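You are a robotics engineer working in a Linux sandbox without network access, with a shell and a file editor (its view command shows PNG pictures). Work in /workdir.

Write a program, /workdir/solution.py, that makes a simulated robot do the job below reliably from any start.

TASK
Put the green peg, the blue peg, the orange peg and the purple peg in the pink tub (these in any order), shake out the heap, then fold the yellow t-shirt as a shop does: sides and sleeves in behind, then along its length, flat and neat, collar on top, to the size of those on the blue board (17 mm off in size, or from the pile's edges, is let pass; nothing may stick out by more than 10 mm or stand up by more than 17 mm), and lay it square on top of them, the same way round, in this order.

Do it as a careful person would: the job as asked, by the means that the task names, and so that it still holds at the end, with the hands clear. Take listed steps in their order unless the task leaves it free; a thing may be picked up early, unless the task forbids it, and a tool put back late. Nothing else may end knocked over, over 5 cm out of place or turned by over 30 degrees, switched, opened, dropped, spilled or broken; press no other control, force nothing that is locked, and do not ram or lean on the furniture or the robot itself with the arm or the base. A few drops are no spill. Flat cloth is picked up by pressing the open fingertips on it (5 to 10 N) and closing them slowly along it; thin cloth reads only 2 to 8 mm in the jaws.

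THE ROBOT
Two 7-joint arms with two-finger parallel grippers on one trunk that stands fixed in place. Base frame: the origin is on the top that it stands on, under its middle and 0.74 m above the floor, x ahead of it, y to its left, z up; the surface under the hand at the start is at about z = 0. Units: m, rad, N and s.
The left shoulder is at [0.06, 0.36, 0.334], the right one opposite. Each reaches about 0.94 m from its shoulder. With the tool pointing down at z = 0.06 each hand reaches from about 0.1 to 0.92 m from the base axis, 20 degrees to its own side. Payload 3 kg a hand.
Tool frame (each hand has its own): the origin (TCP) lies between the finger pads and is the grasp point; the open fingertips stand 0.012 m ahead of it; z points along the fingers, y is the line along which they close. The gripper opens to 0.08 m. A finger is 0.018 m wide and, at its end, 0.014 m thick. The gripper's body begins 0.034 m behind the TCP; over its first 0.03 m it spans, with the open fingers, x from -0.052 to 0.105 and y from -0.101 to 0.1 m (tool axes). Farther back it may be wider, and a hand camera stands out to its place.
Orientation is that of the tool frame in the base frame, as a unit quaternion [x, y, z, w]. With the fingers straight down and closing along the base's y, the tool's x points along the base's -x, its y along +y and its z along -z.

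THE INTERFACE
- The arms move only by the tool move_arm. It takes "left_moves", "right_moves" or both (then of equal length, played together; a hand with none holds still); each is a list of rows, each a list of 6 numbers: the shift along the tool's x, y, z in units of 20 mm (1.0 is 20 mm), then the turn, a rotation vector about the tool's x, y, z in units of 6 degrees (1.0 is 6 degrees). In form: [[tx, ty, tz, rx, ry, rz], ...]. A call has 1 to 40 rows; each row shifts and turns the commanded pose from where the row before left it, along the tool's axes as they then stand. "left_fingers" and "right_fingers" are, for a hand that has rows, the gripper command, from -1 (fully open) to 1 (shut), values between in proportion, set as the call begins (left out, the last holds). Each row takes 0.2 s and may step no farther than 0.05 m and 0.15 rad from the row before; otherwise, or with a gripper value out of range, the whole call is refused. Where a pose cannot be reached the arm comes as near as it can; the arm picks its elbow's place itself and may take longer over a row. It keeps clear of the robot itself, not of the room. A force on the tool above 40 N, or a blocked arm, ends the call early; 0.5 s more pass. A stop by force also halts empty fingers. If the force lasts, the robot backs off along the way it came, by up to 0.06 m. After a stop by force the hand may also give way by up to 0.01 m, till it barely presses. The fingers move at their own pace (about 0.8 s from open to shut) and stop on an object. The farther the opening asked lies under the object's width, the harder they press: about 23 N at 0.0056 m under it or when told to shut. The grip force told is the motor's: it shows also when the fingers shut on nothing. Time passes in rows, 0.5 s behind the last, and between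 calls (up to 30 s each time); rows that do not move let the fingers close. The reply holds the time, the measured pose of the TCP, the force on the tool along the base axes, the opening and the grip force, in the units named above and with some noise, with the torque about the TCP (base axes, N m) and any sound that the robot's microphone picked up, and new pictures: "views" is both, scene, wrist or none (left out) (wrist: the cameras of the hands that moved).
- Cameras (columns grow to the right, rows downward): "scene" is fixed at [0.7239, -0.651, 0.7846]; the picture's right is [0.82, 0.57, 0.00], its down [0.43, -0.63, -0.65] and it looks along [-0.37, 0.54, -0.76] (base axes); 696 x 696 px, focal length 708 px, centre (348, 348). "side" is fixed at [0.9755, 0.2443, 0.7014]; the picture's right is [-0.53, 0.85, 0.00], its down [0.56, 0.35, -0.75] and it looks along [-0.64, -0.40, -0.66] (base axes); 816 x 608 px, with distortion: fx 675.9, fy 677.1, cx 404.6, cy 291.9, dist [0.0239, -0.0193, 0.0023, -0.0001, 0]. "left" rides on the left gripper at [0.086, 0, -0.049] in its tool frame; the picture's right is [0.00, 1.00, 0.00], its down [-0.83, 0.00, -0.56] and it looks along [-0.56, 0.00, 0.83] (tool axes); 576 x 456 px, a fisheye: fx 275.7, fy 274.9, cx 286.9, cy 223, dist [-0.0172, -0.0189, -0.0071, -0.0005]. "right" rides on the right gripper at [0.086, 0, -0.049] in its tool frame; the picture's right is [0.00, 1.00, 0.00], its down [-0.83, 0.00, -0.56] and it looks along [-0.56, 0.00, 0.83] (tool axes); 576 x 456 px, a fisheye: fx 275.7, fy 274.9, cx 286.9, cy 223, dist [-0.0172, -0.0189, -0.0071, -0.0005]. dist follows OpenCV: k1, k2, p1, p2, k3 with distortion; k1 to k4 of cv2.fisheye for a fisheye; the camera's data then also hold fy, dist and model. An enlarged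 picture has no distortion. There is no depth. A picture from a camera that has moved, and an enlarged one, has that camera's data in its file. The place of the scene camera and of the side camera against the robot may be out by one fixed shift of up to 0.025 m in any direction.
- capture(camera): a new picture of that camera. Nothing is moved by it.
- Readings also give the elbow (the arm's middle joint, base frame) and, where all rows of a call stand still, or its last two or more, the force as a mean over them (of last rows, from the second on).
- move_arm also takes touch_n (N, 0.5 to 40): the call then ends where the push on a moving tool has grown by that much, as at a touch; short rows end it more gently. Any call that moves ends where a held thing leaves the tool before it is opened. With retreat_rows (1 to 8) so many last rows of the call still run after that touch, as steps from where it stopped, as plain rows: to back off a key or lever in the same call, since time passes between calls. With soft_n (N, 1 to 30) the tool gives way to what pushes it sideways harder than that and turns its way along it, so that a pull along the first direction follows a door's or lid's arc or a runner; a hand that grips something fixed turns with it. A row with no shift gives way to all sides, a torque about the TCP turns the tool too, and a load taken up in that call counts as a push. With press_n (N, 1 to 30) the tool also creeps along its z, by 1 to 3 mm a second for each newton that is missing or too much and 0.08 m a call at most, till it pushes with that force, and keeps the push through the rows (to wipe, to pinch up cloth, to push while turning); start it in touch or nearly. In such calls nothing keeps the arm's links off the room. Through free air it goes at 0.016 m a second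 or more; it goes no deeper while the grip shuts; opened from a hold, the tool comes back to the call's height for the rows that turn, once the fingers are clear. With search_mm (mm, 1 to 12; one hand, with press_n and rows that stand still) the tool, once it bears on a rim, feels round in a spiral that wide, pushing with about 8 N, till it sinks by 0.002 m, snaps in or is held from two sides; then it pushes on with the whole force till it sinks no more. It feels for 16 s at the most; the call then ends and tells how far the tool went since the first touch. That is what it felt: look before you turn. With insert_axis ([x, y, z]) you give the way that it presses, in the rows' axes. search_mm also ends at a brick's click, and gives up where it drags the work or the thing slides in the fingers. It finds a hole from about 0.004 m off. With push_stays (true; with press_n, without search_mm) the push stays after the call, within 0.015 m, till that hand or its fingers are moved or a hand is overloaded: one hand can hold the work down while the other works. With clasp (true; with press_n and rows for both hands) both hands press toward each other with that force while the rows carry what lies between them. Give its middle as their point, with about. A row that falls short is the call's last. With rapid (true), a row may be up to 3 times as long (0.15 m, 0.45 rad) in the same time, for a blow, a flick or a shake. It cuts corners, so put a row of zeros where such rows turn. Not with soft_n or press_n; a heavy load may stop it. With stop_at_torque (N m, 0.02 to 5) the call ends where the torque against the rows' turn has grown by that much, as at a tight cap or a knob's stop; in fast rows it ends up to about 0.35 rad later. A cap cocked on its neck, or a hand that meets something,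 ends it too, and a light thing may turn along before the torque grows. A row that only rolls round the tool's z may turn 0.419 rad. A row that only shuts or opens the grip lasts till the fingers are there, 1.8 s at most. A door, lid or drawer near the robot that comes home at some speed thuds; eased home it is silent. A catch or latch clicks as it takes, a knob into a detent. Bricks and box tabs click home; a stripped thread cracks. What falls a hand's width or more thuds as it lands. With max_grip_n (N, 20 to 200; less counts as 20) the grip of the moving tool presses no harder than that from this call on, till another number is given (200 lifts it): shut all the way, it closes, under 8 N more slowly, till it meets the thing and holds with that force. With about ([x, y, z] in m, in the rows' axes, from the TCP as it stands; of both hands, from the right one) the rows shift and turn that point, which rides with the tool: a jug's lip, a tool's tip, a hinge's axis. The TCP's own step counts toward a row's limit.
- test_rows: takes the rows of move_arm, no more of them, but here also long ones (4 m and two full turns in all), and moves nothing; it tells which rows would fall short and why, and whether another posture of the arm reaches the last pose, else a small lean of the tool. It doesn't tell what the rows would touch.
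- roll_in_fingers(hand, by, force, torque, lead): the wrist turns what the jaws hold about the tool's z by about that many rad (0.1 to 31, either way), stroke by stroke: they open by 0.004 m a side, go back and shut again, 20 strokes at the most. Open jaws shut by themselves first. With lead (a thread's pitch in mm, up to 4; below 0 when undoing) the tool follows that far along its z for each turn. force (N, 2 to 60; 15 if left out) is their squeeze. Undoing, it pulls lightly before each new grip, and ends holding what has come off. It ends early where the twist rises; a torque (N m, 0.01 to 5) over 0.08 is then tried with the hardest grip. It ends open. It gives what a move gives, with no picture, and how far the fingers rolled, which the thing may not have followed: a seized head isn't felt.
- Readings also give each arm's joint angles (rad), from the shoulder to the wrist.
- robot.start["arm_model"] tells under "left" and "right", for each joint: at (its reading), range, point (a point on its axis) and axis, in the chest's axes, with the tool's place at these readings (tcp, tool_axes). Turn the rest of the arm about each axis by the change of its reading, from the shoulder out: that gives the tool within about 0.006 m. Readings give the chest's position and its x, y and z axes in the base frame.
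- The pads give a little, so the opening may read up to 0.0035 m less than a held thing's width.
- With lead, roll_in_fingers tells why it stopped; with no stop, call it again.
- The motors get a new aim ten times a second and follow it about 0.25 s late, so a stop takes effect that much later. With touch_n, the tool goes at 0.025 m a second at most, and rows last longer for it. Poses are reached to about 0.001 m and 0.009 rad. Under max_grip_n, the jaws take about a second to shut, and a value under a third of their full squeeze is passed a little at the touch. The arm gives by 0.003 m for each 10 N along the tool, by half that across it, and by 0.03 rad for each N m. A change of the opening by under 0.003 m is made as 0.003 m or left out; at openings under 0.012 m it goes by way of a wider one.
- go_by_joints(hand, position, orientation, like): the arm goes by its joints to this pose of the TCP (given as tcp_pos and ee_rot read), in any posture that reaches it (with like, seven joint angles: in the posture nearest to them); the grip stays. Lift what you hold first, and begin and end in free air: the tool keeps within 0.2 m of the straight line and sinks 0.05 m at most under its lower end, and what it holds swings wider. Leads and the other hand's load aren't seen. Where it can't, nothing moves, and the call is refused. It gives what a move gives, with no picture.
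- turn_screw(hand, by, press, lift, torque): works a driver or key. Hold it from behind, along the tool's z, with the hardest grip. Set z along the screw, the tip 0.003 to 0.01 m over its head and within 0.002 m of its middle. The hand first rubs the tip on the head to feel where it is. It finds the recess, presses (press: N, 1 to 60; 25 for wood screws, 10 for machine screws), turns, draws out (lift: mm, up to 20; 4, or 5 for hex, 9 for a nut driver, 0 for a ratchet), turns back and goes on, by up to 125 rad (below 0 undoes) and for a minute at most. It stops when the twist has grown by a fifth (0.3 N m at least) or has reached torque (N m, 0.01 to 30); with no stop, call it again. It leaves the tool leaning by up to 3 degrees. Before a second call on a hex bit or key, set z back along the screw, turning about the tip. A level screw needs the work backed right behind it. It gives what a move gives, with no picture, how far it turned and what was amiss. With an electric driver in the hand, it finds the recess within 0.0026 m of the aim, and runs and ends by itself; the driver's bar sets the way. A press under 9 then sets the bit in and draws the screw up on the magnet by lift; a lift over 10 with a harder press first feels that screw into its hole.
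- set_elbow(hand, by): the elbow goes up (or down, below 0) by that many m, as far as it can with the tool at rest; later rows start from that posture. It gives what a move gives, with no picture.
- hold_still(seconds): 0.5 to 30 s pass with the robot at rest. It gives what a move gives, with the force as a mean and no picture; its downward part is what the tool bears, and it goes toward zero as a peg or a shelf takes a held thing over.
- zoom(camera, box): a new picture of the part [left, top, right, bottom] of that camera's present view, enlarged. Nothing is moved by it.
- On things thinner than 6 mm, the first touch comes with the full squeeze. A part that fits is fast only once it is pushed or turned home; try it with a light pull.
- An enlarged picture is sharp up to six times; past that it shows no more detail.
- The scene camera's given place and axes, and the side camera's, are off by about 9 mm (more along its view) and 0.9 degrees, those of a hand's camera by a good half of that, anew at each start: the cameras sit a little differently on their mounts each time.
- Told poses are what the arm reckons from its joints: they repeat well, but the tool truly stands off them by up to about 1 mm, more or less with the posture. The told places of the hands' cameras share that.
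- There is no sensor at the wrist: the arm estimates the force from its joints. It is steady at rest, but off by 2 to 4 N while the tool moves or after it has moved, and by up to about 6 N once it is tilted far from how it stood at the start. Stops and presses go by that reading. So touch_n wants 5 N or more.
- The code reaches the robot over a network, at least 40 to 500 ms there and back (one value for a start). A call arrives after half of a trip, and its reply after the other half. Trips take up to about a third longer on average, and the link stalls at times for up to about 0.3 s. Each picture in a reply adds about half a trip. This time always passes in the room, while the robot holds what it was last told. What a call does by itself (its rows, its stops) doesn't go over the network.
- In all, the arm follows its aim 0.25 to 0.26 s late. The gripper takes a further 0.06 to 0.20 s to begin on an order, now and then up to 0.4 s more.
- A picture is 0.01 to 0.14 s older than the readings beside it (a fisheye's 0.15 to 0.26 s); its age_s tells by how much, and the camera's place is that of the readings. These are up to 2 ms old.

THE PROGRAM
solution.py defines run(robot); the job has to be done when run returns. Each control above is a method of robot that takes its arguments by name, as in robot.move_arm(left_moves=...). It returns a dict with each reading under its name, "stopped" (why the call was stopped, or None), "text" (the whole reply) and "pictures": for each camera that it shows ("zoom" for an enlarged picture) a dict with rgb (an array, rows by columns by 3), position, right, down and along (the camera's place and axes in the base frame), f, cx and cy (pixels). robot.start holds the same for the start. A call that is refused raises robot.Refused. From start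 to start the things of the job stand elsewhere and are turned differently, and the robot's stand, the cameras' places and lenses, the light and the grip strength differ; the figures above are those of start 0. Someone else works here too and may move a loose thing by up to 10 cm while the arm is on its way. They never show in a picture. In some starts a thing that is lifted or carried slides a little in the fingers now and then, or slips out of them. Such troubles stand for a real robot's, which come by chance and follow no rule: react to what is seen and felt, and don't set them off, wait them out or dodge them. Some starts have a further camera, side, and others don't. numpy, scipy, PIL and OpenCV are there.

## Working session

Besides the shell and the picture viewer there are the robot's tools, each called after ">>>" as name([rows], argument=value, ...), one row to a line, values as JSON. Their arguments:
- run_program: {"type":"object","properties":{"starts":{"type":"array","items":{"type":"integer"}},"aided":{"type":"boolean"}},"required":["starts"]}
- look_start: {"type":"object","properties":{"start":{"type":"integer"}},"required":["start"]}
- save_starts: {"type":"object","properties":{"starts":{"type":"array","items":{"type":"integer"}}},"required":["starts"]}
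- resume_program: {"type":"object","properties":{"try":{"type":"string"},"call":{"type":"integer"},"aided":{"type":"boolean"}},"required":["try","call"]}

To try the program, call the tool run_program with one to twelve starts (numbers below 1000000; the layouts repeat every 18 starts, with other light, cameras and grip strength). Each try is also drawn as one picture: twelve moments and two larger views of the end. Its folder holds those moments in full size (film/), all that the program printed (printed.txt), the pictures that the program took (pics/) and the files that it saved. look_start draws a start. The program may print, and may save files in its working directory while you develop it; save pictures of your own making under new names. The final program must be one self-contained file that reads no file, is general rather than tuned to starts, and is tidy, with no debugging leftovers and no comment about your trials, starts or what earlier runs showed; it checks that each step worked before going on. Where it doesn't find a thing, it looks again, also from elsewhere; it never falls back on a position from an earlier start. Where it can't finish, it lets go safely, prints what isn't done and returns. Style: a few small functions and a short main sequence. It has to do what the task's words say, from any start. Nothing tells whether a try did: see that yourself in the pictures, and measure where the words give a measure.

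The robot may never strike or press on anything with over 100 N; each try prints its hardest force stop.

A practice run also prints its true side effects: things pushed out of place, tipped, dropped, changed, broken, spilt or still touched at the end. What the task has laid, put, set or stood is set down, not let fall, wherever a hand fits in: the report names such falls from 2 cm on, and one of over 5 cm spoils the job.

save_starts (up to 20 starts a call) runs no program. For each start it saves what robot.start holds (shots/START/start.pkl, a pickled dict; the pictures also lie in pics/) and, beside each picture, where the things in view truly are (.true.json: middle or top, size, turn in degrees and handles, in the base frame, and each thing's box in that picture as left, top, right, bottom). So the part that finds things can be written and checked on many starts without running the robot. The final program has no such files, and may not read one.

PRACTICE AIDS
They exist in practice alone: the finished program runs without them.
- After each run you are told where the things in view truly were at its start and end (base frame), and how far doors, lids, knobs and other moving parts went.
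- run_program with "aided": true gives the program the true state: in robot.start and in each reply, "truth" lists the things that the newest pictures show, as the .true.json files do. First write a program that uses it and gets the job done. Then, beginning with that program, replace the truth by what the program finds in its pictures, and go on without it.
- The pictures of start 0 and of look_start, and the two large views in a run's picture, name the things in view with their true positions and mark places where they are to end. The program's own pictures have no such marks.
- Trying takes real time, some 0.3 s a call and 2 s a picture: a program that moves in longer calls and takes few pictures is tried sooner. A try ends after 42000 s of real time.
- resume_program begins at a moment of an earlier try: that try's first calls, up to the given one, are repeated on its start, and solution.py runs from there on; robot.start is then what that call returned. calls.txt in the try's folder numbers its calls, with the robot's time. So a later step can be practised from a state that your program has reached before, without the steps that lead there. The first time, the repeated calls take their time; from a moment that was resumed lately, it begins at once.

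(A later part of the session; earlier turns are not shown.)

View /workdir/dev/v/b.jpg

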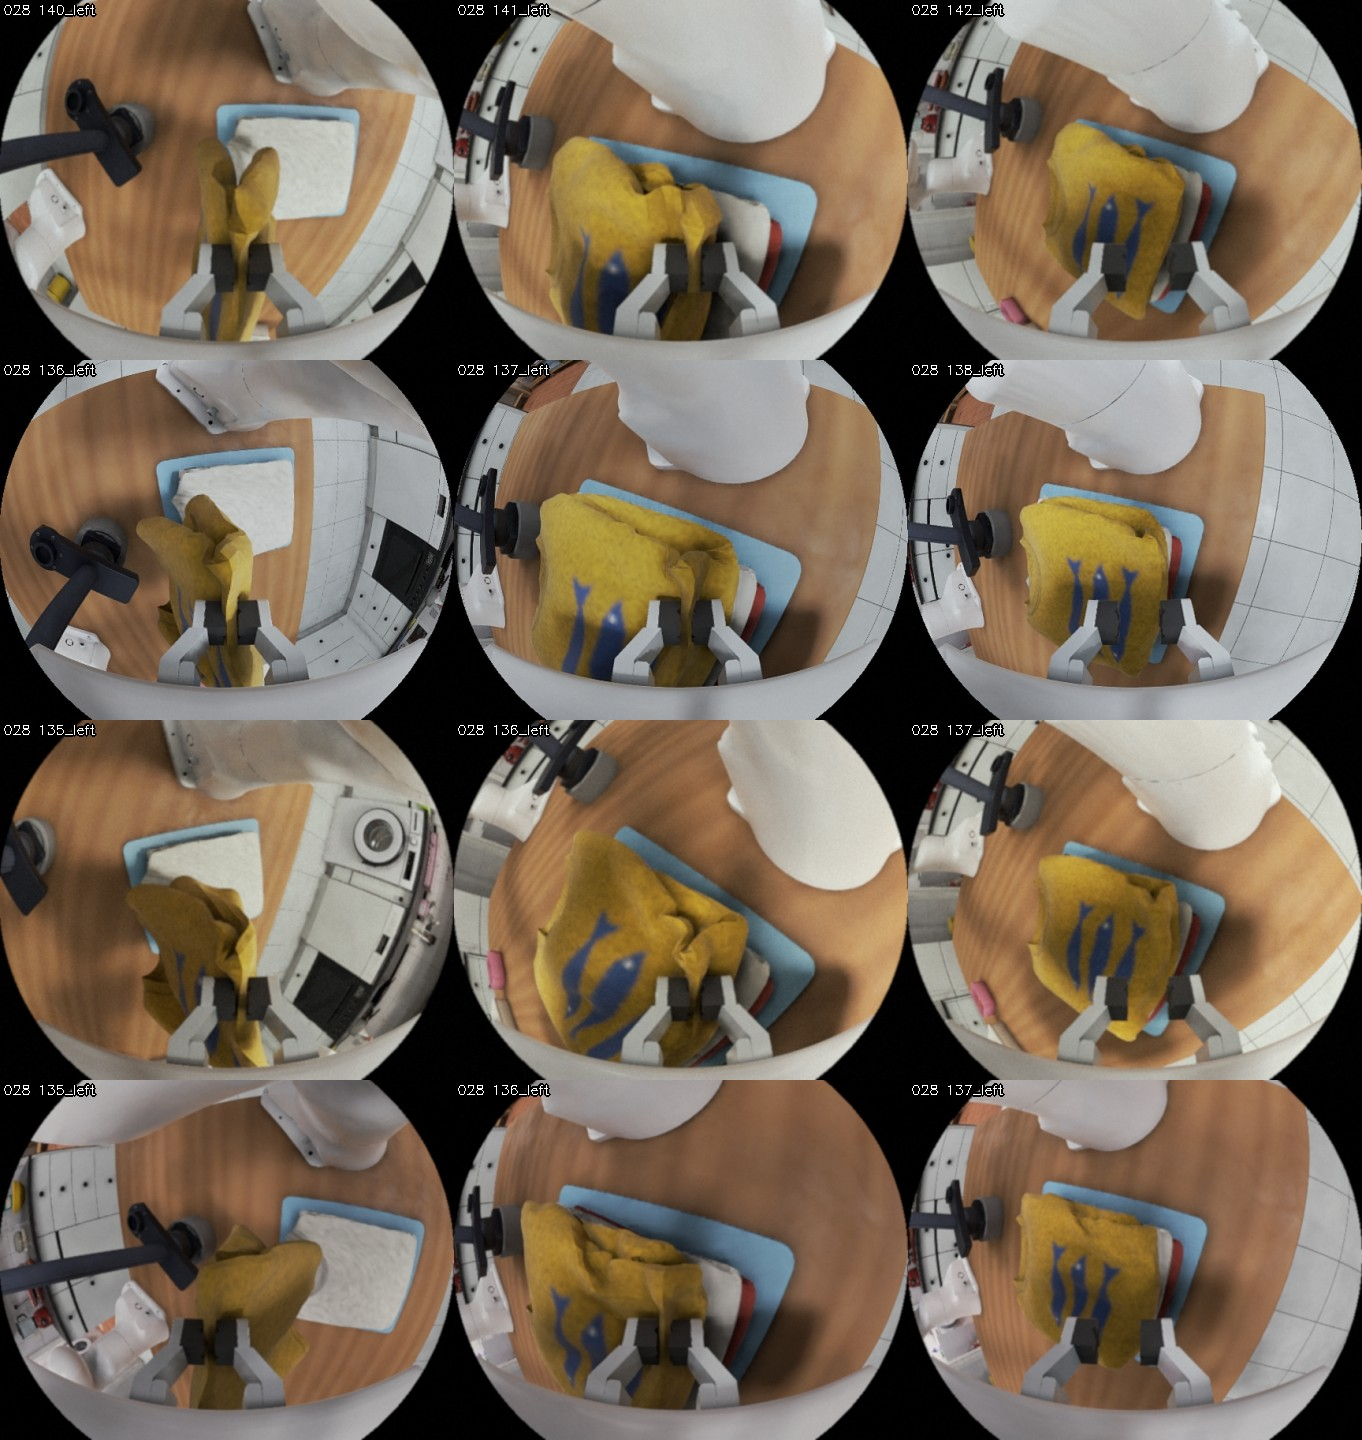

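```bash
cd /workdir; ls; wc -l src/*; cat dev/mk.sh
```

```text
__pycache__
dev
pics
runs
shots
solution.py
src
start0
  302 src/p1_core.py
  140 src/p2_eyes.py
  114 src/p3_things.py
  164 src/p4_work.py
  115 src/p5_pegs.py
  471 src/p6_cloth.py
 1306 total
#!/bin/bash
# mk.sh [dev files...] : build solution.py
cd /workdir; cat src/p[0-9]_*.py > solution.py; for f in "$@"; do cat dev/$f.py >> solution.py; done; python3 -m py_compile solution.py && wc -l solution.py
```

```bash
cd /workdir; cat src/p1_core.py
```

```text
"""Put four pegs in a tub, shake out a t-shirt, fold it and lay it on a pile.

A pose is [x, y, z, yaw, pitch, roll] (m, degrees). With no pitch or roll the fingers point down and close along
yaw + 90, and the hand's camera looks toward yaw; a positive pitch raises the camera's side.
"""
import copy
import itertools
import re
from collections import namedtuple
from contextlib import suppress

import cv2
import numpy as np
from scipy import ndimage
from scipy.optimize import least_squares
from scipy.spatial.transform import Rotation

HANDS = ("left", "right")
SIDES = {"left": 1, "right": -1}
SHOULDER = {"left": np.array([0.06, 0.36, 0.334]), "right": np.array([0.06, -0.36, 0.334])}
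WRIST_MIDDLE = {"left": -47, "right": 45}  # yaw, from the arm's bearing, in the middle of the last joint's range
PARK = {"left": np.array([0.3, 0.66, 0.32, 0, 0, 0]), "right": np.array([0.38, -0.58, 0.32, 15, 0, 0])}
DOWN = Rotation.from_quat([0, 1, 0, 0])
LENS = np.array([0.086, 0, -0.049])
TRAVEL_Z = 0.15
FOLDED = 0.228  # the least distance of a wrist from its shoulder
# Spheres (x, y, z, radius; tool frame) that enclose a gripper and its wrist.
HAND_SPHERES = np.array([[0, y, -0.066, 0.04] for y in (-0.07, -0.025, 0.025, 0.07)]
                        + [[0, 0, z, 0.055] for z in (-0.13, -0.19, -0.25)]
                        + [[0, y, -0.01, 0.025] for y in (-0.025, 0.025)]
                        + [[0.08, 0, -0.06, 0.035], [-0.028, 0, -0.055, 0.03], [-0.058, 0, -0.13, 0.04]])
# The mast and the arms' bases as upright posts with round tops: x, y, height, radius.
POSTS = np.array([[0, 0, 0.05, 0.055], [0, 0, 0.9, 0.03]]
                 + [[0.06, y, *size] for y in (0.36, -0.36) for size in ((0.1, 0.108), (0.36, 0.075))])
# Points on the underside of a gripper's body, camera and fingers.
UNDERSIDE = np.array([[x, y, -0.034] for x in (-0.022, 0.022) for y in np.linspace(-0.101, 0.101, 11)]
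                     + [[x, y, -0.06] for x in (-0.032, 0.032) for y in np.linspace(-0.101, 0.101, 5)]
                     + [[x, y, -0.034] for x in (-0.052, 0.05, 0.08, 0.105) for y in (-0.022, 0.022)]
                     + [[x, y, 0.003] for x in (-0.009, 0.009) for y in (-0.028, 0, 0.028)])


class Trouble(Exception):
    """A step did not go as planned."""


class OutOfReach(Trouble):
    """An arm fell short of where it was sent."""


# ---------------------------------------------------------------- geometry

def heading(degrees):
    return np.stack([np.cos(np.radians(degrees)), np.sin(np.radians(degrees))], -1)


def bearing(vector):
    return np.degrees(np.arctan2(vector[..., 1], vector[..., 0]))


def wrap(degrees):
    return (degrees + 180) % 360 - 180


def near(yaw, other):
    """The same line as yaw, counted nearest to another bearing."""
    return other + wrap(2 * (yaw - other)) / 2


def norm(vectors):
    return np.linalg.norm(vectors, axis=-1)


def unit(vectors):
    return vectors / (norm(vectors)[..., None] + 1e-12)


def pose_at(xy, z, yaw=0.0, pitch=0.0, roll=0.0):
    return np.array([xy[0], xy[1], z, yaw, pitch, roll], float)


def raised(pose, z):
    return pose_at(pose, z, *pose[3:])


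def rotation(poses):
    return Rotation.from_euler("ZYX", poses[..., 3:], degrees=True) * DOWN


def on_tool(poses, points):
    """Base coordinates of points that ride with the tool, for each pose."""
    return poses[:, None, :3] + np.einsum("nij,kj->nki", rotation(poses).as_matrix(), points)


def wrist_turn(hand, poses):
    """How far the last joint stands from the middle of its range."""
    return poses[..., 3] - bearing(poses[..., :2] - SHOULDER[hand][:2]) - WRIST_MIDDLE[hand]


def arm_joints(hand, poses):
    """With the elbow up: the wrist's centre and the elbow, from the shoulder, and the last joint's turn."""
    frames = rotation(poses).as_matrix()
    axis = frames[..., 2]
    flange = poses[:, :3] - 0.207 * axis - SHOULDER[hand]
    forearm = unit(flange * [1, 1, 0]) - [0, 0, 0.3]
    for _ in range(3):
        offset = unit(forearm - axis * np.sum(forearm * axis, 1, keepdims=True))
        wrist = flange - 0.088 * offset
        along = np.clip((norm(wrist) ** 2 - 0.0476) / (2 * norm(wrist)), -0.32, 0.32)[:, None]
        up = unit([0, 0, 1] - unit(wrist) * unit(wrist)[:, 2:])
        elbow = unit(wrist) * along + up * np.sqrt(0.3266 ** 2 - along ** 2)
        forearm = unit(wrist - elbow) + 0.1 * up
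    turn = -bearing(-np.einsum("ni,nij->nj", offset, frames)[:, :2] * [1, -1]) - WRIST_MIDDLE[hand]
    return wrist, elbow, wrist_turn(hand, poses) + wrap(turn - wrist_turn(hand, poses))


def unwound(hand, pose):
    """The same pose with its yaw counted within the last joint's range."""
    turn = arm_joints(hand, pose[None])[2][0]
    return pose + [0, 0, 0, wrap(turn) - turn, 0, 0]


def reach_margin(hand, poses):
    """About how many metres the poses lie inside what the arm reaches."""
    wrist, _, turn = arm_joints(hand, poses)
    return np.min([norm(wrist) - FOLDED, 0.7 - norm(wrist), (155 - abs(turn)) / 500, (78 - abs(poses[:, 4])) / 100], 0)


def arm_spheres(hand, poses):
    """Centres and radii of spheres round the hand and the forearm."""
    wrist, elbow = arm_joints(hand, poses)[:2]
    forearm = SHOULDER[hand] + wrist[:, None] + np.linspace(0, 1, 5)[:, None] * (elbow - wrist)[:, None]
    return (np.concatenate([on_tool(poses, HAND_SPHERES[:, :3]), forearm], 1),
            np.concatenate([HAND_SPHERES[:, 3], [0.075] * 5]))


def arms_apart(paths):
    """The distance between the two arms at each step of their paths."""
    (left, left_radii), (right, right_radii) = (arm_spheres(hand, paths[hand]) for hand in HANDS)
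    squares = norm(left)[..., None] ** 2 + norm(right)[:, None] ** 2 - 2 * left @ right.swapaxes(1, 2)
    return (np.sqrt(abs(squares)) - left_radii[:, None] - right_radii).min((1, 2))


def body_margin(poses):
    """The distance of a gripper from the mast and from the arms' bases."""
    centres = on_tool(poses, HAND_SPHERES[:, :3])[:, :, None]
    offsets = centres - np.concatenate([np.broadcast_to(POSTS[:, :2], centres.shape[:2] + (len(POSTS), 2)),
                                        np.minimum(centres[..., 2:], POSTS[:, 2:3])], -1)
    return (norm(offsets) - POSTS[:, 3] - HAND_SPHERES[:, 3:]).min((1, 2))


def part(ways, first, last=None):
    return {hand: way[first:last] for hand, way in ways.items()}


def interpolate(waypoints, step=0.048, turn=0.145):
    """Rows for each hand from its first waypoint through the others, the hands keeping time."""
    rows = {hand: [] for hand in waypoints}
    for legs in zip(*(zip(way[:-1], way[1:]) for way in waypoints.values())):
        need = max(max(norm(b[:3] - a[:3]) / step, np.radians(np.hypot(*(b - a)[4:]) + abs(b[3] - a[3])) / turn)
                   for a, b in legs)
        for hand, (a, b) in zip(waypoints, legs):
            rows[hand] += list(np.linspace(a, b, max(1, int(np.ceil(need))) + 1)[1:])
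    return {hand: np.array(path) for hand, path in rows.items()}


def swing(hand, start, end):
    """Waypoints through free air: up, round the shoulder, and down."""
    a, b = (np.r_[norm(p[:2] - SHOULDER[hand][:2]), bearing(p[:2] - SHOULDER[hand][:2]), max(p[2], TRAVEL_Z), p[3:]]
            for p in (start, end))
    arc = [pose_at(SHOULDER[hand][:2] + p[0] * heading(p[1]), *p[2:]) for p in np.linspace(a, b, 3)]
    return [start] + arc + [end]


def camera_at(hand, position, yaw, pitch=22):
    """The pose that puts the hand's camera at a position."""
    pose = pose_at(position, position[2], yaw, pitch)
    pose[:3] -= rotation(pose).apply(LENS)
    return unwound(hand, pose)


# ---------------------------------------------------------------- moving

class Arms:
    """The robot's two arms; every move is checked before and after."""

    def __init__(self, robot):
        self.robot, self.state, self.table, self.closed = robot, robot.start, None, set()

    def pose(self, hand):
        angles = (Rotation.from_quat(self.state[hand + "_ee_rot"]) * DOWN.inv()).as_euler("ZYX", degrees=True)
        return unwound(hand, np.r_[self.state[hand + "_tcp_pos"], angles])

    def opening(self, hand):
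        return self.state[hand + "_finger_gap"]

    def clear(self, paths):
        """Whether the arms stay apart, or come no closer than at the ends of their paths."""
        count = len(next(iter(paths.values())))
        gaps = arms_apart({hand: np.vstack([self.pose(hand), paths.get(hand, [self.pose(hand)] * count)]) for hand in HANDS})
        return gaps.min() > min(0.013, gaps[0], gaps[-1]) - 0.003

    def rows(self, paths):
        """Paths of poses as the robot's rows."""
        rows = {}
        for hand, path in paths.items():
            poses = np.vstack([self.pose(hand), path])
            turns = rotation(poses)
            shifts = turns[:-1].inv().apply(np.diff(poses[:, :3], axis=0)) / 0.02
            rows[hand + "_moves"] = np.c_[shifts, (turns[:-1].inv() * turns[1:]).as_rotvec(True) / 6].tolist()
        return rows

    def holds(self, hand):
        return hand in self.closed and self.opening(hand) > 0.0006

    def route(self, waypoints, step=0.048):
        """Rows through waypoints; they rise over things, and bulge where an arm would fold too tightly."""
        paths = interpolate({hand: [self.pose(hand), *way] for hand, way in waypoints.items()}, step)
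        for hand, path in paths.items():
            cramp = (FOLDED - norm(arm_joints(hand, path[:-1])[0])).clip(0) if len(path) > 1 else np.zeros(0)
            path[:-1, :2] += 1.2 * cramp[:, None] * unit(path[:-1, :2] - SHOULDER[hand][:2])
            path[:, 2] -= self.table.headroom(path).clip(None, 0) if self.table else 0
        return interpolate({hand: [self.pose(hand), *path] for hand, path in paths.items()}, 0.049, 0.148)

    def shortfall(self, waypoints):
        """About how far the arms would fall short of waypoints; nothing moves."""
        for step in (0.048, 0.06, 0.08, 0.12, 0.3):
            paths = interpolate({hand: [self.pose(hand), *way] for hand, way in waypoints.items()}, step, 3 * step)
            if all(len(path) <= 40 for path in paths.values()):
                break
        text = self.robot.test_rows(**self.rows(part(paths, 0, 40)))["text"]
        return sum(0.004 * rows.count(",") + float(metres) + 0.1 * float(radians) for rows, metres, radians
                   in re.findall(r"short: row ([\d, ]+).*?by ([\d.]+) m and ([\d.]+) rad", text))

    def raise_elbows(self, hands):
        for hand in hands:
            sag = SHOULDER[hand][2] + arm_joints(hand, self.pose(hand)[None])[1][0, 2] - self.state[hand + "_elbow"][2]
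            if sag > 0.035:
                self.state = self.robot.set_elbow(hand=hand, by=float(sag + 0.02))

    def twisted(self, hand):
        return (np.abs(self.state[hand + "_joint angles"])[[2, 4]] > [0.7, 1.2]).any()

    def untwist(self, hand, goal):
        """Take a hand through free air by its joints, into the plain posture with the elbow up."""
        side, out = SIDES[hand], bearing(goal[:2] - SHOULDER[hand][:2])
        like = np.radians([-side * out, -17, 0, 137, 0, 57, side * (goal[3] - out)])
        with suppress(self.robot.Refused):
            self.state = self.robot.go_by_joints(hand=hand, position=goal[:3].tolist(), like=like.tolist(),
                                                 orientation=rotation(goal).as_quat().tolist())

    def play(self, paths, opening=None, views="none", **options):
        """Run rows of poses, past any that are just out of reach; raise Trouble where the arms don't get there."""
        if opening is not None:
            self.closed = self.closed | set(paths) if opening == 0 else self.closed - set(paths)
        for _ in range(6):
            count = len(next(iter(paths.values())))
            fingers = {hand + "_fingers": float(np.clip(1 - opening / 0.04, -1, 1)) for hand in paths if opening is not None}
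            try:
                self.state = self.robot.move_arm(**self.rows(part(paths, 0, 40)), **fingers, **options,
                                                 views=views if count <= 40 else "none")
            except self.robot.Refused as refusal:
                raise Trouble(f"a move was refused: {refusal}")
            if self.state["stopped"]:
                if "touch_n" in options or opening == 0:
                    return
                raise Trouble(f"a move was stopped: {self.state['stopped']}")
            done = min([int(row) for row in re.findall(r"as far as the arm can: row (\d+)", self.state["text"])] + [count, 40])
            miss = max(norm(self.pose(hand)[:3] - path[done - 1, :3]) for hand, path in paths.items())
            if done == count and miss < 0.012:
                return
            if done == count or miss > 0.03:
                break
            self.raise_elbows(paths)
            paths = interpolate({hand: [self.pose(hand), *path[done:]] for hand, path in paths.items()}, 0.0499, 0.149)
        raise OutOfReach("a place is out of reach")

    def follow(self, waypoints, step=0.048, **options):
        self.play(self.route(waypoints, step), **options)

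    def shut(self, hands, **options):
        """Shut the fingers and wait for their grip."""
        for _ in range(3):
            self.play({hand: np.tile(self.pose(hand), (3, 1)) for hand in hands}, opening=0, **options)
            if all(self.state[hand + "_grip_force"] > 6 for hand in hands):
                return

    def travel(self, goals, **options):
        """Take empty hands through free air, together or else one after the other."""
        ways = {hand: swing(hand, self.pose(hand), goal) for hand, goal in goals.items()}
        for waits in [None, *ways]:
            timed = {hand: way if waits is None else [way[0]] * 4 + way if hand == waits else way + [way[-1]] * 4
                     for hand, way in ways.items()}
            paths = self.route({hand: way[1:] + [way[-1]] for hand, way in timed.items()})
            if self.clear(paths):
                return self.play(paths, **options)
        if all(goal is PARK[hand] for hand, goal in goals.items()):
            raise Trouble("the arms are in each other's way")
        self.travel(PARK)
        paths = self.route({hand: swing(hand, self.pose(hand), goal)[1:] + [goal] for hand, goal in goals.items()})
        if not self.clear(paths):
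            raise Trouble("the arms are in each other's way")
        self.play(paths, **options)
```

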